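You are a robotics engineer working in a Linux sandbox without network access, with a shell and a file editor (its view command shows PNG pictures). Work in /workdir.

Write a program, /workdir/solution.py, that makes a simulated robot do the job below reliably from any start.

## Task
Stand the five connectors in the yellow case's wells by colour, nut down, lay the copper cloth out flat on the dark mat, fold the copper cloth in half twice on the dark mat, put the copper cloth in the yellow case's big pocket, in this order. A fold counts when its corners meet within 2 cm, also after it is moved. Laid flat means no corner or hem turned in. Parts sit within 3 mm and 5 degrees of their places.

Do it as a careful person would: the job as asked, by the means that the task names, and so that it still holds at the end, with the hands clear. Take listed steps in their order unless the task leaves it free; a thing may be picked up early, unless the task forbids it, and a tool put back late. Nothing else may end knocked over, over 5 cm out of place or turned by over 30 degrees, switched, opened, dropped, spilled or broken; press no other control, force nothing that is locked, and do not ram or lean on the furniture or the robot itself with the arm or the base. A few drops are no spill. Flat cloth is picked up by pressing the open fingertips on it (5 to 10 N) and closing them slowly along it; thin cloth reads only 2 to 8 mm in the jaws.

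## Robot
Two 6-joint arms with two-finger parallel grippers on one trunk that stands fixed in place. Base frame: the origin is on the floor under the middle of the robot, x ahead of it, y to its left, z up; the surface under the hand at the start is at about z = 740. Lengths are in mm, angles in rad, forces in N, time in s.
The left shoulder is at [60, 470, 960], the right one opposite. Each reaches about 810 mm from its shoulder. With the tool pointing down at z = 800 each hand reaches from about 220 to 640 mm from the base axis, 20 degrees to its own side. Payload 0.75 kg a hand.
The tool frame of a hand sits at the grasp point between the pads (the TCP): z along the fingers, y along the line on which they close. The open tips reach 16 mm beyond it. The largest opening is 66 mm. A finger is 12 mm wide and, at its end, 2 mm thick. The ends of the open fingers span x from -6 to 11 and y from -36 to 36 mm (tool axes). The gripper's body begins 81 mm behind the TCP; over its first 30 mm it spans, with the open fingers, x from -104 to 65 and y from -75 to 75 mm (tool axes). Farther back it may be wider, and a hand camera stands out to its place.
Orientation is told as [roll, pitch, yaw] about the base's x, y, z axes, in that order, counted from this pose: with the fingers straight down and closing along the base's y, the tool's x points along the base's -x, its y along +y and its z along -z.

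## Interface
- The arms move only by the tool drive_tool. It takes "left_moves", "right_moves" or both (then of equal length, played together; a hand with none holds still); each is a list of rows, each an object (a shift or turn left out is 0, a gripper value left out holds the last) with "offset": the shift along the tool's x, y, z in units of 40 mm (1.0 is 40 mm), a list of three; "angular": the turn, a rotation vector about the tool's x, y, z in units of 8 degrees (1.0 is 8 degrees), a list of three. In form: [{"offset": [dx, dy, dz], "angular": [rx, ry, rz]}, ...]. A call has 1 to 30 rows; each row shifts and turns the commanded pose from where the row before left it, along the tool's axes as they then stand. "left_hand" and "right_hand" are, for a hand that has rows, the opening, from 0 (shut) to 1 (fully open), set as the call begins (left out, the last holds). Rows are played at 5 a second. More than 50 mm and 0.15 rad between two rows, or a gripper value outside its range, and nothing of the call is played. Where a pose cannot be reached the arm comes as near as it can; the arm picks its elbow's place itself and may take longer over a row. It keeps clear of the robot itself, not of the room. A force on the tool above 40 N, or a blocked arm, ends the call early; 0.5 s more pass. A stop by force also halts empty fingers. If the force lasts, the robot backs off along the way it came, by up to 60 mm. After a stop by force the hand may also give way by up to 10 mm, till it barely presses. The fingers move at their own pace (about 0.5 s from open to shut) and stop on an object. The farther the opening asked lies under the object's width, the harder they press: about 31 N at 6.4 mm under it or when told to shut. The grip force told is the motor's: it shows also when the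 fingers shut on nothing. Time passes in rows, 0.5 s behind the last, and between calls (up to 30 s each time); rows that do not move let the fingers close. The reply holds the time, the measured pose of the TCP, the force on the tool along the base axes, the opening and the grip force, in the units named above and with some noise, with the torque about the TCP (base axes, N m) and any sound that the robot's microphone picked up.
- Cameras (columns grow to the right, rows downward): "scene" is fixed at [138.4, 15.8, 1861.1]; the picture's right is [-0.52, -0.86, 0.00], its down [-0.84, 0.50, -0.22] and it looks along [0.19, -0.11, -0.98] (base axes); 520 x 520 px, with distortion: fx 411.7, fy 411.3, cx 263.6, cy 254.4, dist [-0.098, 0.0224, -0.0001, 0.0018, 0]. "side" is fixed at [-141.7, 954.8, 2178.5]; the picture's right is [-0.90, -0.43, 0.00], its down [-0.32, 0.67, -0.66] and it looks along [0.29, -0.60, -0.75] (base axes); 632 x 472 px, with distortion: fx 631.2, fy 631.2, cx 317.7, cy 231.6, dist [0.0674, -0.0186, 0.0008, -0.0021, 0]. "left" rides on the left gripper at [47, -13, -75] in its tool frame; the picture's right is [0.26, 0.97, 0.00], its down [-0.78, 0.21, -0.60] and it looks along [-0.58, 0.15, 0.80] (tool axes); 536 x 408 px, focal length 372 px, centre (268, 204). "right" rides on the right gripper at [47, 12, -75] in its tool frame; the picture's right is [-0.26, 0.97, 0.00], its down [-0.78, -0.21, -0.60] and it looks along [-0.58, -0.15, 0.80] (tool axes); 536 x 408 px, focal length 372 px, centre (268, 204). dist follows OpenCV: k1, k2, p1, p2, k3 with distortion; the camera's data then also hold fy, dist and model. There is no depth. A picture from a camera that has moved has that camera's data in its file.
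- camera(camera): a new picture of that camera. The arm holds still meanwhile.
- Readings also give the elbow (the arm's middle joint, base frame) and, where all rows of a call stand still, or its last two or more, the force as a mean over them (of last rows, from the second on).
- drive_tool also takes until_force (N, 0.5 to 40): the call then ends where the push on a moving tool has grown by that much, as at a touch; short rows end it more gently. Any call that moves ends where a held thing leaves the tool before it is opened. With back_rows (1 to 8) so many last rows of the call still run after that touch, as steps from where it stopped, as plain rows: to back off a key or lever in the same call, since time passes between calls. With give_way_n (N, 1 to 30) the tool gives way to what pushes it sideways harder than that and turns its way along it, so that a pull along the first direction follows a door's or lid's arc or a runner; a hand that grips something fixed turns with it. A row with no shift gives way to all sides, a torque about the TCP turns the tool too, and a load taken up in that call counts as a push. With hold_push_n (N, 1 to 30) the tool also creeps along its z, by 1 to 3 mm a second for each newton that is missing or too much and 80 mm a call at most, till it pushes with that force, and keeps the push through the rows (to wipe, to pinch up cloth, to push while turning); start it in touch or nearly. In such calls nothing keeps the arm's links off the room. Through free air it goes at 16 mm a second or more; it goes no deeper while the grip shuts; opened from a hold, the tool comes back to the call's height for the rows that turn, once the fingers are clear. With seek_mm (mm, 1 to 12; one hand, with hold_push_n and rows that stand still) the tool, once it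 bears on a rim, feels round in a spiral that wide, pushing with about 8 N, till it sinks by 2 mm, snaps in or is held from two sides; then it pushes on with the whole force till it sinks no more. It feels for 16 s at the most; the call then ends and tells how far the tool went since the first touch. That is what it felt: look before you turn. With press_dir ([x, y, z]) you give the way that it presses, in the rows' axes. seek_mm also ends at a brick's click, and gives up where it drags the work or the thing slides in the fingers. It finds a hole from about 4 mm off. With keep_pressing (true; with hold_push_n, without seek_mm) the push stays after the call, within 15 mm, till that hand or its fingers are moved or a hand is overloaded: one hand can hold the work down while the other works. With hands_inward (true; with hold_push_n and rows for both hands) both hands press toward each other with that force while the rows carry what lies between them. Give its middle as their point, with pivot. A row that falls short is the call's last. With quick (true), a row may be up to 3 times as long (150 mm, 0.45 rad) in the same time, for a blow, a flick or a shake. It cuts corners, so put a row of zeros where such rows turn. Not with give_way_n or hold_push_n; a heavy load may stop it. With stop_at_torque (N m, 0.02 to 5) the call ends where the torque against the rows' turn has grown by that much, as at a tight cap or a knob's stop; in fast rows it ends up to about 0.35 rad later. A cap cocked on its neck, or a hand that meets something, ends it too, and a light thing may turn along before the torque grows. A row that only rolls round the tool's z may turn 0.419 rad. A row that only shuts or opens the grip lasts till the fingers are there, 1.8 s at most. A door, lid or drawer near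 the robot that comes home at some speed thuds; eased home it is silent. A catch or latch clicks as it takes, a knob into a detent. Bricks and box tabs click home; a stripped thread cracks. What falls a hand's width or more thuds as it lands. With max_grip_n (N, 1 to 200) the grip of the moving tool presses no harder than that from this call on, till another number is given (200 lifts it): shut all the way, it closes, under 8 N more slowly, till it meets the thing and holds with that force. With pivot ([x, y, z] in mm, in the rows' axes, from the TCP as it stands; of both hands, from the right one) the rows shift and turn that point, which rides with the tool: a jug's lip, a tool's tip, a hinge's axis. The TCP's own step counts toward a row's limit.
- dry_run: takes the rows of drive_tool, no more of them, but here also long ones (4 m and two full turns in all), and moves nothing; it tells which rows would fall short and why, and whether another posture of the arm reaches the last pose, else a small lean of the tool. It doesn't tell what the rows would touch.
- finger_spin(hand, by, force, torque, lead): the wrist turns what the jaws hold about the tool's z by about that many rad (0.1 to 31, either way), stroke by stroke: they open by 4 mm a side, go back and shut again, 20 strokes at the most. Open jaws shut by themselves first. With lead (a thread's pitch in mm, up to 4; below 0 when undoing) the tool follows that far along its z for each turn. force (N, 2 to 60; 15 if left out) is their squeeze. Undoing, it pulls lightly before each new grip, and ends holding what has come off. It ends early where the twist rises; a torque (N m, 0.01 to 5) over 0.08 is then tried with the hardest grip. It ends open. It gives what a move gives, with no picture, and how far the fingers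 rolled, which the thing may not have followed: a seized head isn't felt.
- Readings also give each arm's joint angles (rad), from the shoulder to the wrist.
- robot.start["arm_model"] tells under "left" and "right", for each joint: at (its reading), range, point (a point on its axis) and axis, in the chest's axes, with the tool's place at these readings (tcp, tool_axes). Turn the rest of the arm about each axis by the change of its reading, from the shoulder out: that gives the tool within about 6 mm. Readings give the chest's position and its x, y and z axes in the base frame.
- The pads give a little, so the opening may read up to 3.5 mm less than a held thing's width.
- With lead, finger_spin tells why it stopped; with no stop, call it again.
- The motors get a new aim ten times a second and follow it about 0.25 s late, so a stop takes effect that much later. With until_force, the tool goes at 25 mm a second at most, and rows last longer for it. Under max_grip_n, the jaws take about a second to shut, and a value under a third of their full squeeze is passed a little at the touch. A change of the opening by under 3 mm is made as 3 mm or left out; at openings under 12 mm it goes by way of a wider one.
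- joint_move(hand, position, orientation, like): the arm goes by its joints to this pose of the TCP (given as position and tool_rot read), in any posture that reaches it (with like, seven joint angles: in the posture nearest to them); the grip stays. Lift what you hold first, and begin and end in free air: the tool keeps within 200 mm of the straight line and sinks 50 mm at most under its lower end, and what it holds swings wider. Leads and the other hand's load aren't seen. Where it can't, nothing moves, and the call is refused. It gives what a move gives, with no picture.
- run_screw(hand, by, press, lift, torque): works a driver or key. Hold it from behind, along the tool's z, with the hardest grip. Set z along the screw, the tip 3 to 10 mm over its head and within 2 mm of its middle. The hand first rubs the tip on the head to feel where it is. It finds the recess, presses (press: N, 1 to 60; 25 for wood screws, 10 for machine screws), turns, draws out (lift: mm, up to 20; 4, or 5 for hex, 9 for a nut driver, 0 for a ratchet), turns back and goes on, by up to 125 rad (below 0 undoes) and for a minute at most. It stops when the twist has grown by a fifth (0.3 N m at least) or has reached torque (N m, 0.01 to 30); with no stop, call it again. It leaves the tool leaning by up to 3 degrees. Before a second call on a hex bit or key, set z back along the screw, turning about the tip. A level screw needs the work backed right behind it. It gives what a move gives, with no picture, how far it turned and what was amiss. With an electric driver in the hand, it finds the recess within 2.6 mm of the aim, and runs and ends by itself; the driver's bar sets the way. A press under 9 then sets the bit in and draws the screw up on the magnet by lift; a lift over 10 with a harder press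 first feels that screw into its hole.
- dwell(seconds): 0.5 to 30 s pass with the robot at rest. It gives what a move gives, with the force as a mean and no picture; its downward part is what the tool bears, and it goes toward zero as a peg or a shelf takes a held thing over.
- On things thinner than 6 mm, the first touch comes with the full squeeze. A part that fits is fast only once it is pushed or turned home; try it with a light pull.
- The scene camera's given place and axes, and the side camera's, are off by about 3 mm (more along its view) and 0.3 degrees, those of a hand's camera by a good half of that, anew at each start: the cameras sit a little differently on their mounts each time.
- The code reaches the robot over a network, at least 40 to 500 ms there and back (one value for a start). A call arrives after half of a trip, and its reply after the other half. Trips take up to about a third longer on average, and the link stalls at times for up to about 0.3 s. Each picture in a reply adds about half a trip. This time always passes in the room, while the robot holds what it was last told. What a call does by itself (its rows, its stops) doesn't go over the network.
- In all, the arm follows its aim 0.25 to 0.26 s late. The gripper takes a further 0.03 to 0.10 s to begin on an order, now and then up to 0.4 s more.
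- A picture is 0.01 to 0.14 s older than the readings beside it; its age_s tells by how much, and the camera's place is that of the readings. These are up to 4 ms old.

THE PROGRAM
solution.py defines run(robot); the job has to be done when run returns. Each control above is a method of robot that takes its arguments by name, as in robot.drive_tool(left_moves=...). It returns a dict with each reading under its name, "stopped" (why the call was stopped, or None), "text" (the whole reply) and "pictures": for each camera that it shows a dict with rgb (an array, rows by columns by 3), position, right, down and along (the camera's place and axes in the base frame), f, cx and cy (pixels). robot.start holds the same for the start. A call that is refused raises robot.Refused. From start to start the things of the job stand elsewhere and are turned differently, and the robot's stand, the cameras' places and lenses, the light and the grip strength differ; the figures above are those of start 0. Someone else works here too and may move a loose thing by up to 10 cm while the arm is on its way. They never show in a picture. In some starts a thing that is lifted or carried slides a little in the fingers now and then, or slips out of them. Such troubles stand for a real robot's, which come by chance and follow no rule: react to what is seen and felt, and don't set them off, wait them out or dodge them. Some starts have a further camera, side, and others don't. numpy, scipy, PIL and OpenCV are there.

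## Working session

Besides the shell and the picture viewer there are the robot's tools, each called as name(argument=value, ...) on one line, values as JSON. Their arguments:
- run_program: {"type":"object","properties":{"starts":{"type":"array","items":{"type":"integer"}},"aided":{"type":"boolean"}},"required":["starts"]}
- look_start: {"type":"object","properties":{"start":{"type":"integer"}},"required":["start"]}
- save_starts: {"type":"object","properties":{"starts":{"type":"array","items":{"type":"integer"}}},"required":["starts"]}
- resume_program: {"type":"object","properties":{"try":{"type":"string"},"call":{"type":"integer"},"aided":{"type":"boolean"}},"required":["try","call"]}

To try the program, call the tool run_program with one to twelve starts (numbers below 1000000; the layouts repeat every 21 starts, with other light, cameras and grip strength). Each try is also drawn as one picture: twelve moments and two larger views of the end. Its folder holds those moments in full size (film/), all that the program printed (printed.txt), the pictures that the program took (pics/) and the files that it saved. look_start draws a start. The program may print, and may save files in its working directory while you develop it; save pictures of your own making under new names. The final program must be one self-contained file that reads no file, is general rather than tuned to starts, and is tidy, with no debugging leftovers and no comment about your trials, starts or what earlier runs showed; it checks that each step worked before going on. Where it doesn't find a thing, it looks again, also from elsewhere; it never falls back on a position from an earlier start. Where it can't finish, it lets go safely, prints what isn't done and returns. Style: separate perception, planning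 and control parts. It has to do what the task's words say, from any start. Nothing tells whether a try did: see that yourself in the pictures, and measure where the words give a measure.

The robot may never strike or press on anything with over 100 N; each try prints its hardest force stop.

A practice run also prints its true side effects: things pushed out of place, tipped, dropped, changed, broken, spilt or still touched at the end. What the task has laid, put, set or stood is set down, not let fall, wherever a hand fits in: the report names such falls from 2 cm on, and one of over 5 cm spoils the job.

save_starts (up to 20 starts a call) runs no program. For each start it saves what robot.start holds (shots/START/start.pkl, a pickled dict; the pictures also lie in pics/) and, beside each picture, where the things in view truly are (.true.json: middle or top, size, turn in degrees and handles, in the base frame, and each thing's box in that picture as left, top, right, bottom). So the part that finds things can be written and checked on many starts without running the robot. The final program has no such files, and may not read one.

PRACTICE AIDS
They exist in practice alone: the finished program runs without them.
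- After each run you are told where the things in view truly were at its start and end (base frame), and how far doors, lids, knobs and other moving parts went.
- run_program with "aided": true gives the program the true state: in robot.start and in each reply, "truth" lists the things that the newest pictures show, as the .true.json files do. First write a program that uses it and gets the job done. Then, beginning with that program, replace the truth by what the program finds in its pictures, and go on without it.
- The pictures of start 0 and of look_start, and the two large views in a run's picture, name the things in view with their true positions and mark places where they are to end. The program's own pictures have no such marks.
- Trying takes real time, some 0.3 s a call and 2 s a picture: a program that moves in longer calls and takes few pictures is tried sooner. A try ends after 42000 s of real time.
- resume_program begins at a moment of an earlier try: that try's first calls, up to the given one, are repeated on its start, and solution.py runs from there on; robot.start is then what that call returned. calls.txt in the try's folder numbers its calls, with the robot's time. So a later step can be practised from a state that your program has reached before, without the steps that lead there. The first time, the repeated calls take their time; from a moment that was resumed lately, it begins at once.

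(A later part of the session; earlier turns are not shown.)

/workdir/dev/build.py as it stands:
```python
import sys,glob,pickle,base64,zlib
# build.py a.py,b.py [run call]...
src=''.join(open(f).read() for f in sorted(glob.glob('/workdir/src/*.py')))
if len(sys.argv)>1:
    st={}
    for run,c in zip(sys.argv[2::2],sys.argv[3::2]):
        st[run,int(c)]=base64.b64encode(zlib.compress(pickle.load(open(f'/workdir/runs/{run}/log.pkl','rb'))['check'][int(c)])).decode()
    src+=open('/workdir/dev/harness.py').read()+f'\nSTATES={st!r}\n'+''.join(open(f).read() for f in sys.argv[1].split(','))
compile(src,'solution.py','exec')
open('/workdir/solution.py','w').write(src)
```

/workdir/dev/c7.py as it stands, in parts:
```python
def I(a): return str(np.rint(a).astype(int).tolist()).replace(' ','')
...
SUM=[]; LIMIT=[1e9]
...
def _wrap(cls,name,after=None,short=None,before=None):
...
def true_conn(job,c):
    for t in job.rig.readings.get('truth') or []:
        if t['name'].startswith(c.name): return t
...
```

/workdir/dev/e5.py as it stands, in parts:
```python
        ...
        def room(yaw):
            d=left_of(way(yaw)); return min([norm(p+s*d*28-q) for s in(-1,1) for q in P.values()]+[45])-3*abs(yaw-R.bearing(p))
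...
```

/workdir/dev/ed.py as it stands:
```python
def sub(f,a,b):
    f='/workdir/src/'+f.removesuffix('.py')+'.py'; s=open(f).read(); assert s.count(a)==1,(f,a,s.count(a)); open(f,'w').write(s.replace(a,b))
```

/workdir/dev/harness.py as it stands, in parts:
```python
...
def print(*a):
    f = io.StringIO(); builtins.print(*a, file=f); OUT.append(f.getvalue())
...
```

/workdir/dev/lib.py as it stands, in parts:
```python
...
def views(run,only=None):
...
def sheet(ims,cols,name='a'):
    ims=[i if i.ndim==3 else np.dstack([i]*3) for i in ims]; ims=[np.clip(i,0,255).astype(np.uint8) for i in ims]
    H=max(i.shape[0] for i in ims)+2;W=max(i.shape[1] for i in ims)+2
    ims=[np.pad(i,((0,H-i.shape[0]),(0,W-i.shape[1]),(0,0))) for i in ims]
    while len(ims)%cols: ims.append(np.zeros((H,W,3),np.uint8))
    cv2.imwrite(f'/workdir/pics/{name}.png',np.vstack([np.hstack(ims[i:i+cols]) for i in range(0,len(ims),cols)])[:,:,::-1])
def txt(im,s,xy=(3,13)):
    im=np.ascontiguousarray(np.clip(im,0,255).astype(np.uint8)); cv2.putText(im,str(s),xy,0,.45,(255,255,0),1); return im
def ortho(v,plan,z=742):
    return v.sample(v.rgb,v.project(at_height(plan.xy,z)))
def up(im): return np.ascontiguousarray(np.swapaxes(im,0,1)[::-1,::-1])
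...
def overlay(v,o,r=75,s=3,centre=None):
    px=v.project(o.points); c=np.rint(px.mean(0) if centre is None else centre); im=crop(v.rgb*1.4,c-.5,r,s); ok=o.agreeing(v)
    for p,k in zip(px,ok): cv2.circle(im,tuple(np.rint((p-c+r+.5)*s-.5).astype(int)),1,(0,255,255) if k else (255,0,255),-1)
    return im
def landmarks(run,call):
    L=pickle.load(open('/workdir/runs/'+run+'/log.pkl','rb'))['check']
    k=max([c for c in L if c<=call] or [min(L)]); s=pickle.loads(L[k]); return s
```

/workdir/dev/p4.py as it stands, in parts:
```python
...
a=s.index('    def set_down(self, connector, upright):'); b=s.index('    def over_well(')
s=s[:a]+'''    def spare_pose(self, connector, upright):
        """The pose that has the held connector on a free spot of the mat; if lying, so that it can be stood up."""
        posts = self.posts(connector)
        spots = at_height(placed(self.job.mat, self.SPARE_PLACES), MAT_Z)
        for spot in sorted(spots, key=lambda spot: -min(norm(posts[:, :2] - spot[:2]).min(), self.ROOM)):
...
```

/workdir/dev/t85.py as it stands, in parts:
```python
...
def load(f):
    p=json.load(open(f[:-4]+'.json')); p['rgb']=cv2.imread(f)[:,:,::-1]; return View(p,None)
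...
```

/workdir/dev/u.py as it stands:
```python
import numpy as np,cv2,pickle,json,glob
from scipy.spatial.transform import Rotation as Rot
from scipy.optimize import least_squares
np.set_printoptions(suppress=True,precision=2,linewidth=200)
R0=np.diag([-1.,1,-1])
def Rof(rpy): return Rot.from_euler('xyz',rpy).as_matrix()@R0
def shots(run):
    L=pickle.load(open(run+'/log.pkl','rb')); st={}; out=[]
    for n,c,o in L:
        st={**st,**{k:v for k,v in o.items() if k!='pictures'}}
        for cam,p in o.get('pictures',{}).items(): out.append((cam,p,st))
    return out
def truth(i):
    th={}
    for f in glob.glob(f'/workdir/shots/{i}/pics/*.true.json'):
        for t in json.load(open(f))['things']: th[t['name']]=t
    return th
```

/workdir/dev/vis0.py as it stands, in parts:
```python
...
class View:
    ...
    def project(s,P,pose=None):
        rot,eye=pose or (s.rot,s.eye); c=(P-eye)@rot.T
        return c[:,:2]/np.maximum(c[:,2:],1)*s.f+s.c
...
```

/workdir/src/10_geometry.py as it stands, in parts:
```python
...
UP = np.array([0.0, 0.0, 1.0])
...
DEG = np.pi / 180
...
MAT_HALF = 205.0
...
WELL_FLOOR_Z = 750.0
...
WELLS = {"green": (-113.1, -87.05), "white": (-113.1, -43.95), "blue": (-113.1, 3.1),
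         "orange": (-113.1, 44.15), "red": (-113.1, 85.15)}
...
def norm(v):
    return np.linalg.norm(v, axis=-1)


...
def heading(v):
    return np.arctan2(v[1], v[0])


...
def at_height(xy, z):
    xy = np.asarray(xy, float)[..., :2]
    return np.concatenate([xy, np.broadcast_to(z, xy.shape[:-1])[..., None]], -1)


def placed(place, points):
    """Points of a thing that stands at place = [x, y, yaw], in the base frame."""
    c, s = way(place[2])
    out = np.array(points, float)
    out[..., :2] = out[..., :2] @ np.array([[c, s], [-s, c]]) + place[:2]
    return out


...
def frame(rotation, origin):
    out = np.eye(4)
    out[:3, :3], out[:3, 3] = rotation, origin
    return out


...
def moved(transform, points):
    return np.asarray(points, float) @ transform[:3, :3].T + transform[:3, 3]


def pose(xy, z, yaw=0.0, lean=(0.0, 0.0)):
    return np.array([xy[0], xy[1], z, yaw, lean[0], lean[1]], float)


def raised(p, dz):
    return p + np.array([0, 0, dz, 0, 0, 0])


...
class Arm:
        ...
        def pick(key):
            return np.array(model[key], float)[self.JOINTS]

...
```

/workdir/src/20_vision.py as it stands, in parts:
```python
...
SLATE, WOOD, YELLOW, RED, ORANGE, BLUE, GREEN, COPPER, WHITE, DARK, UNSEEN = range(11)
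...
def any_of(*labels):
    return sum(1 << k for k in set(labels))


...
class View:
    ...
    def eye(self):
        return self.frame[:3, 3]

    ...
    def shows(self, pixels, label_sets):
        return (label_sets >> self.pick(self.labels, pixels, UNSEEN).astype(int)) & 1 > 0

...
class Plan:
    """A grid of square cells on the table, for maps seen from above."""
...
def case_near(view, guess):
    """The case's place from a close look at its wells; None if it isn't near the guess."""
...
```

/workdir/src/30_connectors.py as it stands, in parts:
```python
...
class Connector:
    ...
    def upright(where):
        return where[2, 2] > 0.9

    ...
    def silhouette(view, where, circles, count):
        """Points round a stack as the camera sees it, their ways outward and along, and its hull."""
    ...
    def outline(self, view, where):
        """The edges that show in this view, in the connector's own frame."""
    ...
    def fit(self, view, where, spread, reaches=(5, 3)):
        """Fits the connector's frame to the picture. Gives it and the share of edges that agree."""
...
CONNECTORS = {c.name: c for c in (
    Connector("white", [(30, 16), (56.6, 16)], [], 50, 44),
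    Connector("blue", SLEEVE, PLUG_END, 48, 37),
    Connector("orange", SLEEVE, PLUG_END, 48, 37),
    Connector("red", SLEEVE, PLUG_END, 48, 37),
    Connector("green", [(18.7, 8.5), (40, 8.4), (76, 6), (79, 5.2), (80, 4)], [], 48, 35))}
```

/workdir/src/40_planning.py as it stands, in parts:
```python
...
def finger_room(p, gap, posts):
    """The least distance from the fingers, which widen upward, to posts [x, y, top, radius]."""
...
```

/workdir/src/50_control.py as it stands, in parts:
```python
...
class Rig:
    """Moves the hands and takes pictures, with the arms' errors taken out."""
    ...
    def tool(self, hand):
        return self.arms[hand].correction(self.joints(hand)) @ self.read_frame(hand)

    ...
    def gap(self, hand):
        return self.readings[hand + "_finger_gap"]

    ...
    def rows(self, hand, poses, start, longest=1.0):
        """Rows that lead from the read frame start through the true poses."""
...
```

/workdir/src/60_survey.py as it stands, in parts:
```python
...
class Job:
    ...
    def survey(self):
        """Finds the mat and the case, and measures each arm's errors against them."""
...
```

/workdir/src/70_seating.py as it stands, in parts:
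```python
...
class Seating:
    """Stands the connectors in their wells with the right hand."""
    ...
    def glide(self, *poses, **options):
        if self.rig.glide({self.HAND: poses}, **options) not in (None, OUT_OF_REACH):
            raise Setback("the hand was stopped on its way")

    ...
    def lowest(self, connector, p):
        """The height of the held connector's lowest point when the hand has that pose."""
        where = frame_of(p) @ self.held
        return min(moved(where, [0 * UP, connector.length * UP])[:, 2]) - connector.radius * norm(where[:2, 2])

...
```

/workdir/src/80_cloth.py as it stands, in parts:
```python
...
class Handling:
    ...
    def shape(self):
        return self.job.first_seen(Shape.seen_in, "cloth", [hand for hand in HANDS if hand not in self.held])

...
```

```bash
cd /workdir/dev; cat > p78.py <<'EOF'
from ed import sub
sub('10_geometry',"MAT_HALF = 205.0\n","MAT_HALF = 205.0\nEDGE_BEFORE_MAT = 34.0\n")
f='40_planning'
sub(f,'''def low_path(start, end, posts):
    """A way for a connector's foot, round the posts if that lets it stay lower. Gives its turning point and height."""
    def height(via):
        points = np.vstack([np.linspace(start, via, 30), np.linspace(via, end, 30)])
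        near = norm(posts[:, None, :2] - points).min(1) < posts[:, 3] + 28
''','''def near_edge(mat):
    """The x of the bench's near edge, which runs just outside the mat."""
    return mat[0] - MAT_HALF - EDGE_BEFORE_MAT


def off_the_edge(p, own, gap, posts, mat):
    """The pose moved away from the bench's edge, as far as the fingers and their load (own posts) have room."""
    def rooms(run):
        apart = norm(posts[:, None, :2] - own[:, :2] - (run, 0)) - posts[:, 3:] - own[:, 3]
        return np.r_[apart.min(1), finger_room(p + (run, 0, 0, 0, 0, 0), gap, posts)]

    run, least = 0.0, np.minimum(rooms(0.0) - 1, 12)
    while own[:, 0].min() + run < near_edge(mat) + 110 and (rooms(run + 3) > least).all():
        run += 3
    return p + (run, 0, 0, 0, 0, 0)


def low_path(start, end, posts, radius):
    """A way for a connector's foot, round the posts if that lets it stay lower. Gives its turning point and height."""
    def height(via):
        points = np.vstack([np.linspace(start, via, 30), np.linspace(via, end, 30)])
        near = norm(posts[:, None, :2] - points).min(1) < posts[:, 3] + radius + 17
''')
sub(f,'''    """Whether the cloth reaches the bench's near edge, which runs just outside the mat."""
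    return shape.points[:, 0].min() < mat[0] - MAT_HALF - 34
''','''    return shape.points[:, 0].min() < near_edge(mat)
''')
f='70_seating'
sub(f,'''        """Carries the connector, as low as it safely can, to over the goal."""
        rig, hand = self.rig, self.HAND
        now = rig.pose(hand)
        via, height = low_path(now[:2], goal[:2], self.posts(connector))
        if not connector.upright(rig.tool(hand) @ self.held):
            height = self.posts(connector)[:, 2].max() + 25
        start, end = (raised(p, height - self.lowest(connector, p)) for p in (now, goal))
        self.glide(raised(start, 6), pace=12)
''','''        """Carries the connector, as low and as far from the bench's edge as it safely can, to over the goal."""
        rig, hand, posts = self.rig, self.HAND, self.posts(connector)
        where, lifted = rig.tool(hand) @ self.held, raised(rig.pose(hand), 18)
        inland = off_the_edge(lifted, np.array(connector.posts(where)), rig.gap(hand), posts, self.job.mat)
        via, height = low_path(inland[:2], goal[:2], posts, connector.radius)
        if not connector.upright(where):
            height = posts[:, 2].max() + 25
        start, end = (raised(p, height - self.lowest(connector, p)) for p in (inland, goal))
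        self.glide(*[lifted, inland] * int(inland[0] > lifted[0]), raised(start, 6), pace=12)
''')
sub(f,'''                ((20, -40), 0), ((-130, -290), -60), ((-190, 170), 120), ((-190, -140), -120)]''',
'''                ((20, -40), 0), ((-130, -290), -60), ((-215, -170), 90), ((-215, 120), -90),
                ((-190, 170), 120), ((-190, -140), -120)]''')
EOF
PYTHONPATH=. python3 p78.py; python3 lint.py | grep -v 'unused local'; cat > t121.py <<'EOF'
from lib import *
# where is the bench's edge?
for r in ('077_start202','077_start201','077_start207'):
    v=[v for v in views(r,lambda d:d['camera']=='scene')][1]
    P=Plan((100,-800),(400,500),1.0)
    im=up(ortho(v,P,740)); 
    s=landmarks(r,60)['job']; print(r,s['mat'])
    for x in (180,200,220,240,260): cv2.line(im,(0,400-x),(15,400-x),(255,255,0))
    sheet([im*1.5],1,r[-3:])
import numpy as np
cv2.imwrite('/workdir/pics/a.png',np.vstack([cv2.imread(f'/workdir/pics/{k}.png') for k in (202,201,207)]))
EOF
python3 t121.py
```

```text
attrs? set()
long lines 0 of 2717
077_start202 [427.1  -30.52  -0.  ]
077_start201 [483.07 -31.55   0.  ]
077_start207 [432.47  22.08   0.  ]
```

View /workdir/pics/a.png

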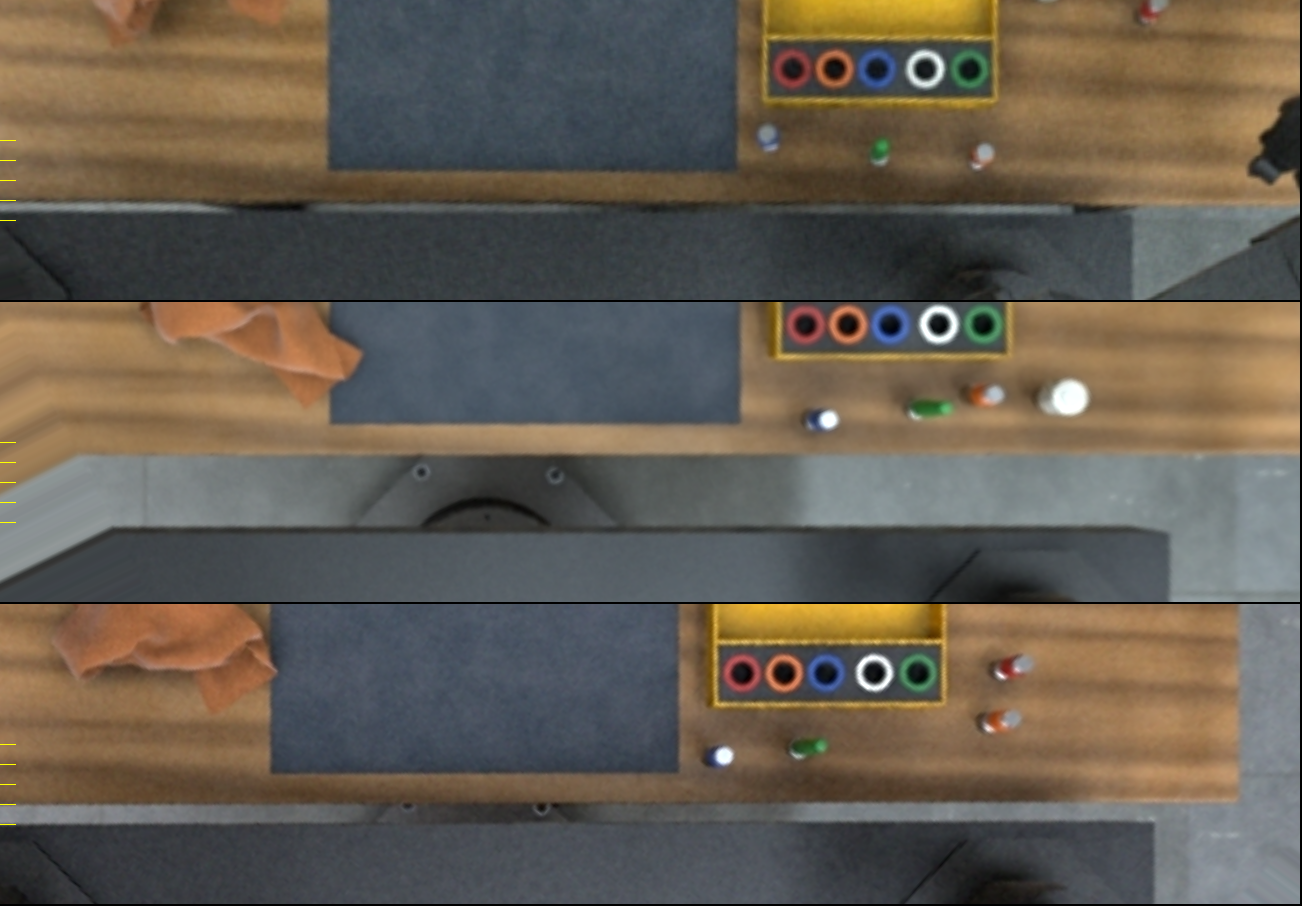

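```bash
cd /workdir/dev; cat > e72.py <<'EOF'

def conn_truth(job):
    return ' '.join('%s%s/%s'%(t['name'][0],I(t['centre']),t.get('tilt')) for t in job.rig.readings.get('truth') or [] if t['name'].split()[0] in CONNECTORS)
def _rnd(self,r,*a): print('      true',conn_truth(self.job))
_wrap(Seating,'look_round',_rnd)
def _spot(self,r,c): t=true_conn(self.job,c); print('   [%d] spot'%NCALL[0],I(moved(r,c.length/2*UP)),'up' if r[2,2]>.9 else int(heading(-r[:2,2])/DEG),'%.2f'%self.loose[c.name][1],t and (t['centre'],t['tilt']))
_wrap(Seating,'spot',_spot)
def _rec(self,c,*a): print('   [%d] recover held'%NCALL[0],self.held is not None,'gap',self.rig.gap('right'),'at',I(self.rig.pose('right')[:3]))
_wrap(Seating,'recover',before=_rec)
_ote=off_the_edge
def off_the_edge(p,*a):
    r=_ote(p,*a); print('   inland',I(p[:3]),'run %d'%(r[0]-p[0])); return r
DROPS={}; RNG=[None]; COUNT=[None]
_sc=Seating.carry
def carry(self,c,goal):
    if DROPS.pop(c.name,0): COUNT[0]=[int(RNG[0].integers(4,15)),c]
    try: _sc(self,c,goal)
    finally:
        if COUNT[0]: DROPS[c.name]=1
        COUNT[0]=None
Seating.carry=carry
_drive=Rig.drive
def drive(self,rows,gaps=None,**o):
    if COUNT[0]:
        k,c=COUNT[0]; r=rows['right']
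        if len(r)>k:
            COUNT[0]=None
            if k: _drive(self,{'right':r[:k]},gaps,**o)
            p=self.pose('right'); _drive(self,{'right':(r[k:k+3]+[np.zeros(6)]*3)[:3]},{'right':2*c.radius+8}); _drive(self,{'right':[np.zeros(6)]*2},{'right':0})
            SUM.append('X'); print('   [%d] DROPPED'%NCALL[0],I(p[:3]),I(self.pose('right')[:3])); return 'dropped'
        COUNT[0][0]-=len(r)
    return _drive(self,rows,gaps,**o)
Rig.drive=drive
def experiment(job):
    LIMIT[0]=800
    RNG[0]=np.random.default_rng(int(abs(job.rig.readings['right_position'][1])*1000+abs(job.rig.readings['left_position'][0])*10))
    for n in RNG[0].permutation(list(CONNECTORS))[:3]: DROPS[str(n)]=1
    try:
        job.survey(); print('mat',job.mat,'case',job.case)
        SUM.append('END%s'%Seating(job).run())
    except TimeUp: SUM.append('TIME')
    finally: builtins.print(*SUM,'t%d'%job.rig.readings['clock'])
EOF
python3 build.py c7.py,c8.py,e72.py; rm -rf /workdir/runs/07[1456]_*/pics /workdir/runs/07[1456]_*/film
```

```text
(no output)
```

run_program(starts=[210,211,212,213,214,215,216,217,218,219,220,221], aided=true)

```text
start 210: the program ran to its end; ended at 846 s after 421 calls; force stops 0; side effects: none; picture: runs/078_start210/film.png
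truly, at the start (base frame, mm): red attenuator middle [313.0, -580.0, 768.0], turned -94.0 degrees; orange attenuator middle [222.0, -409.0, 768.0], turned -172.0 degrees; blue attenuator middle [226.0, -301.0, 768.0], turned -99.0 degrees; white finned load middle [253.0, -523.0, 769.0], turned -159.0 degrees; green stub aerial middle [259.0, -344.0, 780.0], turned -52.0 degrees; copper cloth middle [429.0, 304.0, 762.0], its own corners [[524.0, 330.0, 741.0], [429.0, 302.0, 741.0], [327.0, 242.0, 741.0], [506.0, 333.0, 760.0]], 19% lying open; dark mat top [430.0, -30.0, 742.0], turned -90.0 degrees; yellow case's big pocket top [465.0, -375.0, 744.0], turned -90.0 degrees; yellow case middle [435.0, -375.0, 757.0], turned -90.0 degrees
truly, at the end (base frame, mm): red attenuator middle [319.0, -292.0, 778.0], turned 15.0 degrees; orange attenuator middle [319.0, -333.0, 778.0], turned -171.0 degrees; blue attenuator middle [320.0, -375.0, 778.0], turned -43.0 degrees; white finned load middle [381.0, -394.0, 773.0], turned 88.0 degrees; green stub aerial middle [374.0, -468.0, 771.0], turned -114.0 degrees; copper cloth middle [429.0, 304.0, 762.0], its own corners [[524.0, 330.0, 741.0], [429.0, 302.0, 741.0], [327.0, 242.0, 741.0], [506.0, 333.0, 760.0]], 19% lying open; dark mat top [430.0, -30.0, 742.0], turned -90.0 degrees; yellow case's big pocket top [463.0, -376.0, 744.0], turned -90.0 degrees; yellow case middle [433.0, -376.0, 757.0], turned -90.0 degrees
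sw X ! sb X ! so sr sg X ! uw dw ! sb uw dw dw sw ! TIME t845

start 211: the program ran to its end; ended at 552 s after 307 calls; force stops 0; side effects: none; picture: runs/078_start211/film.png
truly, at the start (base frame, mm): red attenuator middle [255.0, -479.0, 768.0], turned -88.0 degrees; orange attenuator middle [253.0, -360.0, 768.0], turned -36.0 degrees; blue attenuator middle [227.0, -282.0, 768.0], turned -95.0 degrees; white finned load middle [350.0, -569.0, 769.0], turned 108.0 degrees; green stub aerial middle [292.0, -560.0, 780.0], turned -145.0 degrees; copper cloth middle [443.0, 336.0, 757.0], its own corners [[533.0, 379.0, 741.0], [437.0, 352.0, 741.0], [334.0, 273.0, 741.0], [510.0, 322.0, 741.0]], 21% lying open; dark mat top [430.0, -30.0, 742.0], turned -90.0 degrees; yellow case's big pocket top [465.0, -375.0, 744.0], turned -90.0 degrees; yellow case middle [435.0, -375.0, 757.0], turned -90.0 degrees
truly, at the end (base frame, mm): red attenuator middle [326.0, -301.0, 778.0], turned -34.0 degrees; orange attenuator middle [317.0, -341.0, 778.0], turned -75.0 degrees; blue attenuator middle [309.0, -381.0, 778.0], turned -56.0 degrees; white finned load middle [298.0, -427.0, 779.0], turned 94.0 degrees; green stub aerial middle [289.0, -469.0, 790.0], turned -126.0 degrees; copper cloth middle [443.0, 336.0, 757.0], its own corners [[533.0, 379.0, 741.0], [437.0, 352.0, 741.0], [334.0, 273.0, 741.0], [510.0, 322.0, 741.0]], 21% lying open; dark mat top [430.0, -30.0, 742.0], turned -90.0 degrees; yellow case's big pocket top [448.0, -415.0, 744.0], turned -103.0 degrees; yellow case middle [418.0, -408.0, 757.0], turned -103.0 degrees
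sw sb X ! so sr sg X ! sb ug dg dg sg ! dg sg END[] t551

start 212: the program ran to its end; ended at 813 s after 454 calls; force stops 0; side effects: none; picture: runs/078_start212/film.png
truly, at the start (base frame, mm): red attenuator middle [251.0, -373.0, 768.0], turned -73.0 degrees; orange attenuator middle [253.0, -451.0, 768.0], turned -97.0 degrees; blue attenuator middle [244.0, -270.0, 768.0], turned -95.0 degrees; white finned load middle [333.0, -562.0, 769.0], turned 32.0 degrees; green stub aerial middle [237.0, -318.0, 780.0], turned 74.0 degrees; copper cloth middle [402.0, 297.0, 759.0], its own corners [[458.0, 384.0, 741.0], [398.0, 311.0, 741.0], [334.0, 197.0, 741.0], [466.0, 361.0, 741.0]], 23% lying open; dark mat top [430.0, -30.0, 742.0], turned -90.0 degrees; yellow case's big pocket top [465.0, -375.0, 744.0], turned -90.0 degrees; yellow case middle [435.0, -375.0, 757.0], turned -90.0 degrees
truly, at the end (base frame, mm): red attenuator middle [307.0, -311.0, 800.0], turned -80.0 degrees; orange attenuator middle [324.0, -335.0, 778.0], turned -93.0 degrees; blue attenuator middle [324.0, -376.0, 778.0], turned -96.0 degrees; white finned load middle [326.0, -422.0, 779.0], turned 65.0 degrees; green stub aerial middle [327.0, -465.0, 790.0], turned 75.0 degrees; copper cloth middle [402.0, 297.0, 759.0], its own corners [[458.0, 384.0, 741.0], [398.0, 311.0, 741.0], [334.0, 197.0, 741.0], [466.0, 361.0, 741.0]], 23% lying open; dark mat top [430.0, -30.0, 742.0], turned -90.0 degrees; yellow case's big pocket top [468.0, -375.0, 744.0], turned -89.0 degrees; yellow case middle [438.0, -376.0, 757.0], turned -89.0 degrees
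sw X ! sb so X ! sr X ! sg uw dw dw sw uo do do so ur ! ur ! TIME t813

start 213: the program ran to its end; ended at 553 s after 311 calls; force stops 0; side effects: none; picture: runs/078_start213/film.png
truly, at the start (base frame, mm): red attenuator middle [417.0, -635.0, 768.0], turned -1.0 degrees; orange attenuator middle [291.0, -512.0, 768.0], turned -87.0 degrees; blue attenuator middle [296.0, -447.0, 768.0], turned 178.0 degrees; white finned load middle [381.0, -587.0, 769.0], turned -72.0 degrees; green stub aerial middle [304.0, -318.0, 780.0], turned 170.0 degrees; copper cloth middle [471.0, 295.0, 761.0], its own corners [[546.0, 360.0, 749.0], [461.0, 302.0, 741.0], [380.0, 218.0, 741.0], [530.0, 288.0, 752.0]], 17% lying open; dark mat top [480.0, -80.0, 742.0], turned -90.0 degrees; yellow case's big pocket top [515.0, -425.0, 744.0], turned -90.0 degrees; yellow case middle [485.0, -425.0, 757.0], turned -90.0 degrees
truly, at the end (base frame, mm): red attenuator middle [373.0, -338.0, 778.0], turned -52.0 degrees; orange attenuator middle [373.0, -380.0, 778.0], turned -88.0 degrees; blue attenuator middle [373.0, -421.0, 778.0], turned -169.0 degrees; white finned load middle [381.0, -587.0, 769.0], turned -72.0 degrees; green stub aerial middle [372.0, -511.0, 790.0], turned -136.0 degrees; copper cloth middle [471.0, 295.0, 761.0], its own corners [[546.0, 360.0, 749.0], [461.0, 302.0, 741.0], [380.0, 218.0, 741.0], [530.0, 288.0, 752.0]], 17% lying open; dark mat top [480.0, -80.0, 742.0], turned -90.0 degrees; yellow case's big pocket top [516.0, -424.0, 744.0], turned -90.0 degrees; yellow case middle [486.0, -424.0, 757.0], turned -90.0 degrees
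sb X ! so sr sg X ! dg sg ub db ! ub db db sb END[] t553

start 214: the program ran to its end; ended at 886 s after 355 calls; force stops 0; side effects: kit stub on the floor; picture: runs/078_start214/film.png
truly, at the start (base frame, mm): red attenuator middle [281.0, -480.0, 768.0], turned -136.0 degrees; orange attenuator middle [444.0, -532.0, 768.0], turned -56.0 degrees; blue attenuator middle [289.0, -281.0, 768.0], turned -80.0 degrees; white finned load middle [378.0, -529.0, 769.0], turned -111.0 degrees; green stub aerial middle [285.0, -369.0, 780.0], turned -108.0 degrees; copper cloth middle [451.0, 274.0, 759.0], its own corners [[503.0, 358.0, 750.0], [448.0, 286.0, 741.0], [365.0, 184.0, 741.0], [534.0, 336.0, 741.0]], 24% lying open; dark mat top [480.0, -30.0, 742.0], turned -90.0 degrees; yellow case's big pocket top [515.0, -375.0, 744.0], turned -90.0 degrees; yellow case middle [485.0, -375.0, 757.0], turned -90.0 degrees
truly, at the end (base frame, mm): red attenuator middle [373.0, -290.0, 778.0], turned -47.0 degrees; orange attenuator middle [373.0, -331.0, 778.0], turned -57.0 degrees; blue attenuator middle [288.0, -325.0, 750.0], turned -26.0 degrees; white finned load middle [380.0, -442.0, 801.0], turned -99.0 degrees; green stub aerial middle [624.0, -386.0, 9.0], turned 97.0 degrees; copper cloth middle [451.0, 274.0, 759.0], its own corners [[503.0, 358.0, 750.0], [448.0, 286.0, 741.0], [365.0, 184.0, 741.0], [534.0, 336.0, 741.0]], 24% lying open; dark mat top [480.0, -30.0, 742.0], turned -90.0 degrees; yellow case's big pocket top [516.0, -375.0, 744.0], turned -90.0 degrees; yellow case middle [486.0, -375.0, 757.0], turned -90.0 degrees
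sw X ! uw ! sb X ! so sr sg X ! uw ! TIME t885

start 215: the program ran to its end; ended at 833 s after 353 calls; force stops 0; side effects: kit load on the floor; picture: runs/078_start215/film.png
truly, at the start (base frame, mm): red attenuator middle [241.0, -361.0, 768.0], turned -16.0 degrees; orange attenuator middle [259.0, -409.0, 768.0], turned -100.0 degrees; blue attenuator middle [241.0, -274.0, 768.0], turned -85.0 degrees; white finned load middle [241.0, -494.0, 769.0], turned 85.0 degrees; green stub aerial middle [238.0, -315.0, 780.0], turned -85.0 degrees; copper cloth middle [439.0, 307.0, 761.0], its own corners [[519.0, 359.0, 741.0], [435.0, 323.0, 741.0], [351.0, 230.0, 741.0], [489.0, 298.0, 741.0]], 19% lying open; dark mat top [430.0, -30.0, 742.0], turned -90.0 degrees; yellow case's big pocket top [465.0, -375.0, 744.0], turned -90.0 degrees; yellow case middle [435.0, -375.0, 757.0], turned -90.0 degrees; leaflet middle [751.0, -135.0, 873.0], turned -89.0 degrees
truly, at the end (base frame, mm): red attenuator middle [322.0, -290.0, 778.0], turned -16.0 degrees; orange attenuator middle [270.0, -332.0, 750.0], turned -8.0 degrees; blue attenuator middle [196.0, -271.0, 750.0], turned 119.0 degrees; white finned load middle [163.0, -454.0, 16.0], turned 88.0 degrees; green stub aerial middle [371.0, -104.0, 751.0], turned 66.0 degrees; copper cloth middle [439.0, 307.0, 761.0], its own corners [[519.0, 359.0, 741.0], [435.0, 323.0, 741.0], [351.0, 230.0, 741.0], [489.0, 298.0, 741.0]], 19% lying open; dark mat top [430.0, -30.0, 742.0], turned -90.0 degrees; yellow case's big pocket top [465.0, -375.0, 744.0], turned -90.0 degrees; yellow case middle [435.0, -375.0, 757.0], turned -90.0 degrees
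sw X ! sb X ! so X ! sr ug dg dg ! ub ! TIME t833

start 216: the program ran to its end; ended at 805 s after 455 calls; force stops 0; side effects: none; picture: runs/078_start216/film.png
truly, at the start (base frame, mm): red attenuator middle [363.0, -630.0, 768.0], turned 31.0 degrees; orange attenuator middle [332.0, -526.0, 768.0], turned -166.0 degrees; blue attenuator middle [253.0, -270.0, 768.0], turned -111.0 degrees; white finned load middle [235.0, -417.0, 769.0], turned 37.0 degrees; green stub aerial middle [257.0, -331.0, 780.0], turned -91.0 degrees; copper cloth middle [365.0, 285.0, 761.0], its own corners [[471.0, 327.0, 760.0], [373.0, 290.0, 741.0], [246.0, 245.0, 741.0], [435.0, 310.0, 766.0]], 21% lying open; dark mat top [430.0, -30.0, 742.0], turned -90.0 degrees; yellow case's big pocket top [465.0, -375.0, 744.0], turned -90.0 degrees; yellow case middle [435.0, -375.0, 757.0], turned -90.0 degrees
truly, at the end (base frame, mm): red attenuator middle [322.0, -290.0, 778.0], turned 28.0 degrees; orange attenuator middle [322.0, -331.0, 778.0], turned 122.0 degrees; blue attenuator middle [322.0, -372.0, 778.0], turned -111.0 degrees; white finned load middle [322.0, -419.0, 779.0], turned 35.0 degrees; green stub aerial middle [323.0, -462.0, 790.0], turned -126.0 degrees; copper cloth middle [365.0, 285.0, 761.0], its own corners [[471.0, 327.0, 760.0], [373.0, 290.0, 741.0], [246.0, 245.0, 741.0], [435.0, 310.0, 766.0]], 21% lying open; dark mat top [430.0, -30.0, 742.0], turned -90.0 degrees; yellow case's big pocket top [466.0, -375.0, 744.0], turned -90.0 degrees; yellow case middle [435.0, -375.0, 757.0], turned -90.0 degrees
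sw sb X ! so X ! sr sg X ! ub db db sb uo do do so ug dg dg sg END[] t805

start 217: the program ran to its end; ended at 936 s after 442 calls; force stops 0; side effects: kit pad orange on the floor; picture: runs/078_start217/film.png
truly, at the start (base frame, mm): red attenuator middle [283.0, -481.0, 768.0], turned 99.0 degrees; orange attenuator middle [291.0, -554.0, 768.0], turned 72.0 degrees; blue attenuator middle [290.0, -317.0, 768.0], turned 33.0 degrees; white finned load middle [342.0, -613.0, 769.0], turned 69.0 degrees; green stub aerial middle [286.0, -374.0, 780.0], turned -111.0 degrees; copper cloth middle [446.0, 298.0, 762.0], its own corners [[522.0, 363.0, 744.0], [443.0, 302.0, 741.0], [377.0, 201.0, 741.0], [520.0, 336.0, 742.0]], 19% lying open; dark mat top [480.0, -80.0, 742.0], turned -90.0 degrees; yellow case's big pocket top [515.0, -425.0, 744.0], turned -90.0 degrees; yellow case middle [485.0, -425.0, 757.0], turned -90.0 degrees
truly, at the end (base frame, mm): red attenuator middle [373.0, -340.0, 778.0], turned 79.0 degrees; orange attenuator middle [294.0, -653.0, 10.0], turned 87.0 degrees; blue attenuator middle [372.0, -421.0, 778.0], turned 34.0 degrees; white finned load middle [372.0, -468.0, 779.0], turned 120.0 degrees; green stub aerial middle [372.0, -512.0, 790.0], turned -113.0 degrees; copper cloth middle [446.0, 298.0, 762.0], its own corners [[522.0, 363.0, 744.0], [443.0, 302.0, 741.0], [377.0, 201.0, 741.0], [520.0, 336.0, 742.0]], 19% lying open; dark mat top [480.0, -80.0, 742.0], turned -90.0 degrees; yellow case's big pocket top [516.0, -425.0, 744.0], turned -90.0 degrees; yellow case middle [485.0, -425.0, 757.0], turned -90.0 degrees
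sw X ! sb so X ! sr X ! sg uw dw dw sw ur dr dr sr END['orange'] t935

start 218: the program ran to its end; ended at 874 s after 403 calls; force stops 0; side effects: kit stub on the floor; picture: runs/078_start218/film.png
truly, at the start (base frame, mm): red attenuator middle [316.0, -553.0, 768.0], turned 145.0 degrees; orange attenuator middle [228.0, -382.0, 768.0], turned -102.0 degrees; blue attenuator middle [251.0, -270.0, 768.0], turned -72.0 degrees; white finned load middle [248.0, -507.0, 769.0], turned -63.0 degrees; green stub aerial middle [252.0, -315.0, 780.0], turned -121.0 degrees; copper cloth middle [384.0, 288.0, 761.0], its own corners [[430.0, 375.0, 753.0], [382.0, 299.0, 741.0], [318.0, 186.0, 741.0], [440.0, 307.0, 748.0]], 20% lying open; dark mat top [430.0, -30.0, 742.0], turned -90.0 degrees; yellow case's big pocket top [465.0, -375.0, 744.0], turned -90.0 degrees; yellow case middle [435.0, -375.0, 757.0], turned -90.0 degrees
truly, at the end (base frame, mm): red attenuator middle [322.0, -290.0, 778.0], turned 148.0 degrees; orange attenuator middle [214.0, -395.0, 750.0], turned -78.0 degrees; blue attenuator middle [322.0, -371.0, 778.0], turned -92.0 degrees; white finned load middle [321.0, -418.0, 779.0], turned -63.0 degrees; green stub aerial middle [52.0, -593.0, 9.0], turned -53.0 degrees; copper cloth middle [384.0, 288.0, 761.0], its own corners [[430.0, 375.0, 753.0], [382.0, 299.0, 741.0], [318.0, 186.0, 741.0], [440.0, 307.0, 748.0]], 20% lying open; dark mat top [430.0, -30.0, 742.0], turned -90.0 degrees; yellow case's big pocket top [465.0, -375.0, 744.0], turned -90.0 degrees; yellow case middle [435.0, -375.0, 757.0], turned -90.0 degrees
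sw sb X ! so X ! sr sg X ! ub db db sb uo ! uo ! TIME t873

start 219: the program ran to its end; ended at 692 s after 436 calls; force stops 1, the hardest at 49 N; side effects: none; picture: runs/078_start219/film.png
truly, at the start (base frame, mm): red attenuator middle [290.0, -597.0, 768.0], turned -3.0 degrees; orange attenuator middle [230.0, -367.0, 768.0], turned 110.0 degrees; blue attenuator middle [242.0, -275.0, 768.0], turned -104.0 degrees; white finned load middle [339.0, -549.0, 769.0], turned -81.0 degrees; green stub aerial middle [232.0, -323.0, 780.0], turned -105.0 degrees; copper cloth middle [467.0, 310.0, 759.0], its own corners [[514.0, 401.0, 744.0], [465.0, 325.0, 741.0], [407.0, 205.0, 741.0], [538.0, 373.0, 741.0]], 23% lying open; dark mat top [430.0, -30.0, 742.0], turned -90.0 degrees; yellow case's big pocket top [465.0, -375.0, 744.0], turned -90.0 degrees; yellow case middle [435.0, -375.0, 757.0], turned -90.0 degrees
truly, at the end (base frame, mm): red attenuator middle [314.0, -301.0, 778.0], turned 107.0 degrees; orange attenuator middle [315.0, -342.0, 778.0], turned -134.0 degrees; blue attenuator middle [317.0, -383.0, 778.0], turned -103.0 degrees; white finned load middle [319.0, -430.0, 779.0], turned -149.0 degrees; green stub aerial middle [322.0, -472.0, 790.0], turned -104.0 degrees; copper cloth middle [467.0, 310.0, 759.0], its own corners [[514.0, 401.0, 744.0], [465.0, 325.0, 741.0], [407.0, 205.0, 741.0], [538.0, 373.0, 741.0]], 23% lying open; dark mat top [430.0, -30.0, 742.0], turned -90.0 degrees; yellow case's big pocket top [461.0, -379.0, 744.0], turned -87.0 degrees; yellow case middle [430.0, -381.0, 757.0], turned -87.0 degrees
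sw X ! sb so p sr X ! sg X ! uw dw dw sw ur ! ug dg dg sg p ur dr dr sr END[] t692

start 220: the program ran to its end; ended at 882 s after 433 calls; force stops 0; side effects: kit stub on the floor; picture: runs/078_start220/film.png
truly, at the start (base frame, mm): red attenuator middle [260.0, -393.0, 768.0], turned -94.0 degrees; orange attenuator middle [312.0, -530.0, 768.0], turned 177.0 degrees; blue attenuator middle [239.0, -267.0, 768.0], turned -89.0 degrees; white finned load middle [295.0, -594.0, 769.0], turned 68.0 degrees; green stub aerial middle [258.0, -348.0, 780.0], turned -85.0 degrees; copper cloth middle [457.0, 287.0, 759.0], its own corners [[514.0, 366.0, 754.0], [463.0, 298.0, 741.0], [391.0, 175.0, 743.0], [511.0, 325.0, 747.0]], 21% lying open; dark mat top [430.0, -30.0, 742.0], turned -90.0 degrees; yellow case's big pocket top [465.0, -375.0, 744.0], turned -90.0 degrees; yellow case middle [435.0, -375.0, 757.0], turned -90.0 degrees
truly, at the end (base frame, mm): red attenuator middle [322.0, -289.0, 778.0], turned -39.0 degrees; orange attenuator middle [323.0, -330.0, 778.0], turned 118.0 degrees; blue attenuator middle [322.0, -371.0, 778.0], turned -1.0 degrees; white finned load middle [323.0, -418.0, 779.0], turned 67.0 degrees; green stub aerial middle [740.0, -551.0, 9.0], turned 81.0 degrees; copper cloth middle [457.0, 287.0, 759.0], its own corners [[514.0, 366.0, 754.0], [463.0, 298.0, 741.0], [391.0, 175.0, 743.0], [511.0, 325.0, 747.0]], 21% lying open; dark mat top [430.0, -30.0, 742.0], turned -90.0 degrees; yellow case's big pocket top [466.0, -374.0, 744.0], turned -90.0 degrees; yellow case middle [435.0, -374.0, 757.0], turned -90.0 degrees
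sw sb so X ! sr X ! sg X ! uo do do so sr END['green'] t881

start 221: the program ran to its end; ended at 801 s after 363 calls; force stops 1, the hardest at 51 N; side effects: none; picture: runs/078_start221/film.png
truly, at the start (base frame, mm): red attenuator middle [337.0, -535.0, 768.0], turned -47.0 degrees; orange attenuator middle [243.0, -434.0, 768.0], turned 10.0 degrees; blue attenuator middle [241.0, -276.0, 768.0], turned -82.0 degrees; white finned load middle [252.0, -500.0, 769.0], turned -94.0 degrees; green stub aerial middle [251.0, -335.0, 780.0], turned -102.0 degrees; copper cloth middle [482.0, 248.0, 759.0], its own corners [[527.0, 341.0, 746.0], [482.0, 265.0, 741.0], [417.0, 141.0, 743.0], [543.0, 295.0, 741.0]], 22% lying open; dark mat top [430.0, -30.0, 742.0], turned -90.0 degrees; yellow case's big pocket top [465.0, -375.0, 744.0], turned -90.0 degrees; yellow case middle [435.0, -375.0, 757.0], turned -90.0 degrees
truly, at the end (base frame, mm): red attenuator middle [326.0, -502.0, 766.0], turned -30.0 degrees; orange attenuator middle [353.0, -322.0, 783.0], turned -56.0 degrees; blue attenuator middle [273.0, -282.0, 750.0], turned 0.0 degrees; white finned load middle [479.0, -202.0, 771.0], turned -84.0 degrees; green stub aerial middle [328.0, -455.0, 790.0], turned -99.0 degrees; copper cloth middle [482.0, 248.0, 759.0], its own corners [[527.0, 341.0, 746.0], [482.0, 265.0, 741.0], [417.0, 141.0, 743.0], [543.0, 295.0, 741.0]], 22% lying open; dark mat top [430.0, -30.0, 742.0], turned -90.0 degrees; yellow case's big pocket top [473.0, -371.0, 744.0], turned -91.0 degrees; yellow case middle [442.0, -370.0, 757.0], turned -91.0 degrees
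sw X ! sb ! so X ! sr ! sg uw dw ! ub ! uo ! sr ! uw ! ub db X ! TIME t800
```

```bash
cd /workdir/dev; head -8 ../runs/078_start213/log.txt | cut -c1-300; cat > t122.py <<'EOF'
from lib import *
import re
ims=[]
rows=[]
for r in sorted(glob.glob('/workdir/runs/07[278]_*')):
    r=os.path.basename(r)
    if not os.path.exists('/workdir/runs/'+r+'/pics'): continue
    L=pickle.load(open('/workdir/runs/'+r+'/log.pkl','rb'))['check']
    for v in views(r,lambda d:d['camera']=='right' and d['call']>40):
        case=pickle.loads(L[v.call])['job']['case']
        c2=case_near(v,case); case=case if c2 is None else c2
        for name,c in CONNECTORS.items():
            well=placed(case,WELLS[name])
            px=v.project(at_height(well,780))
            if not(0<px[0]<536 and 0<px[1]<408): continue
            where,share=c.fit(v,frame(np.eye(3),at_height(well,WELL_FLOOR_Z)),c.SEATED,(6,4,3))
            t=[t for t in v.info['truth'] or [] if t['name'].startswith(name)]
            t=t[0]['centre'] if t else None
            seated=t is not None and norm(np.array(t[:2])-well)<12 and abs(t[2]-(790 if name=='green' else 778.5))<2
            rows.append((r,v.call,name,share,where[2,3]-750,seated,t is not None,v.tool[2,3]))
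pickle.dump(rows,open('/tmp/inwell.pkl','wb'))
EOF
time python3 t122.py; python3 - <<'EOF'
import pickle,numpy as np
R=pickle.load(open('/tmp/inwell.pkl','rb'))
for n in ('white','blue','orange','red','green'):
    P=[r for r in R if r[2]==n and r[5]]; N=[r for r in R if r[2]==n and not r[5]]
    ok=lambda r:r[3]>.38 and abs(r[4])<4
    print(n,len(P),sum(map(ok,P)),np.percentile([r[3] for r in P if ok(r)],[2,10,50]).round(2),'false',len(N),[(r[0][-3:],r[1],round(r[3],2),round(r[4],1),r[6]) for r in N if r[3]>.3 and abs(r[4])<5])
EOF
```

```text
mat [483.45 -77.86   0.01] case [ 489.49 -422.42    0.  ]
   [43] loose {'blue': ('[300,-445,740]', 'up', 0.89), 'green': ('[308,-316,740]', 'up', 1.0), 'orange': ('[295,-509,740]', 'up', 0.86), 'red': ('[423,-633,740]', 'up', 0.86)} seated ['white']
      true r[417,-635,768]/0 o[291,-512,768]/0 b[296,-447,768]/0 w[381,-587,769]/0 g[304,-318,780]/0
   85 s: seat blue
[43] SEAT t=85 blue
   [45] spot [300,-446,768] up 0.95 ([296.0, -447.0, 768.0], 0)
   [48] spot [300,-445,768] up 0.96 ([296.0, -447.0, 768.0], 0)
   [53] picked [300,-446,788] [6,0,0] gap 18.7 held [-0.6,0.2,47.7]
white 460 267 [0.43 0.52 0.68] false 524 [('133', 67, np.float64(0.35), np.float64(4.7), True), ('198', 57, np.float64(0.32), np.float64(3.4), True), ('201', 63, np.float64(0.32), np.float64(3.8), True), ('210', 49, np.float64(0.33), np.float64(4.4), True), ('210', 261, np.float64(0.35), np.float64(4.7), True), ('213', 41, np.float64(0.42), np.float64(-0.3), True), ('213', 62, np.float64(0.43), np.float64(-0.2), True), ('213', 214, np.float64(0.43), np.float64(0.0), True), ('214', 114, np.float64(0.37), np.float64(4.1), True), ('215', 179, np.float64(0.37), np.float64(4.3), True), ('216', 41, np.float64(0.37), np.float64(-0.5), True), ('217', 115, np.float64(0.32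), np.float64(5.0), True), ('217', 170, np.float64(0.32), np.float64(4.3), True), ('221', 224, np.float64(0.33), np.float64(3.9), True), ('221', 249, np.float64(0.33), np.float64(1.2), True), ('221', 285, np.float64(0.35), np.float64(4.8), True)]
blue 428 312 [0.43 0.54 0.7 ] false 567 []
orange 350 285 [0.43 0.53 0.74] false 624 [('203', 97, np.float64(0.32), np.float64(3.7), True)]
red 311 275 [0.54 0.6  0.73] false 541 []
green 176 144 [0.41 0.59 0.77] false 744 []
real	3m42.267s
user	3m39.315s
sys	0m1.772s
```

```bash
cd /workdir/dev; cat > t123.py <<'EOF'
from lib import *
R=pickle.load(open('/tmp/inwell.pkl','rb'))
N=[r for r in R if r[2]=='white' and not r[5] and r[3]>.34 and abs(r[4])<4.5]
P=sorted([r for r in R if r[2]=='white' and r[5] and r[3]>.38 and abs(r[4])<4],key=lambda r:r[3])
P=P[:4]+P[20:24]+P[100:102]
ims=[]
c=CONNECTORS['white']
for r in N+P:
    v=views(r[0],lambda d:d['call']==r[1])[0]; case=landmarks(r[0],r[1])['job']['case']; c2=case_near(v,case); case=case if c2 is None else c2
    where,share=c.fit(v,frame(np.eye(3),at_height(placed(case,WELLS['white']),WELL_FLOOR_Z)),c.SEATED,(6,4,3))
    rim=c.silhouette(v,where,c.body,24)[0]; inner=rim.mean(0)+np.linspace(0.2,0.85,5)[:,None,None]*(rim-rim.mean(0)); px=v.project(moved(where,inner))
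    own=(v.shows(px,any_of(WHITE,SLATE))&(v.pick(v.light,px,0)>1.3)).mean()
    ims.append(txt(overlay(v,c.outline(v,where).moved(where),50,3),'%s %d %.2f own %.2f %s'%(r[0][-3:],r[1],share,own,r[5])))
sheet(ims,6)
EOF
python3 t123.py
```

```text
(no output)
```

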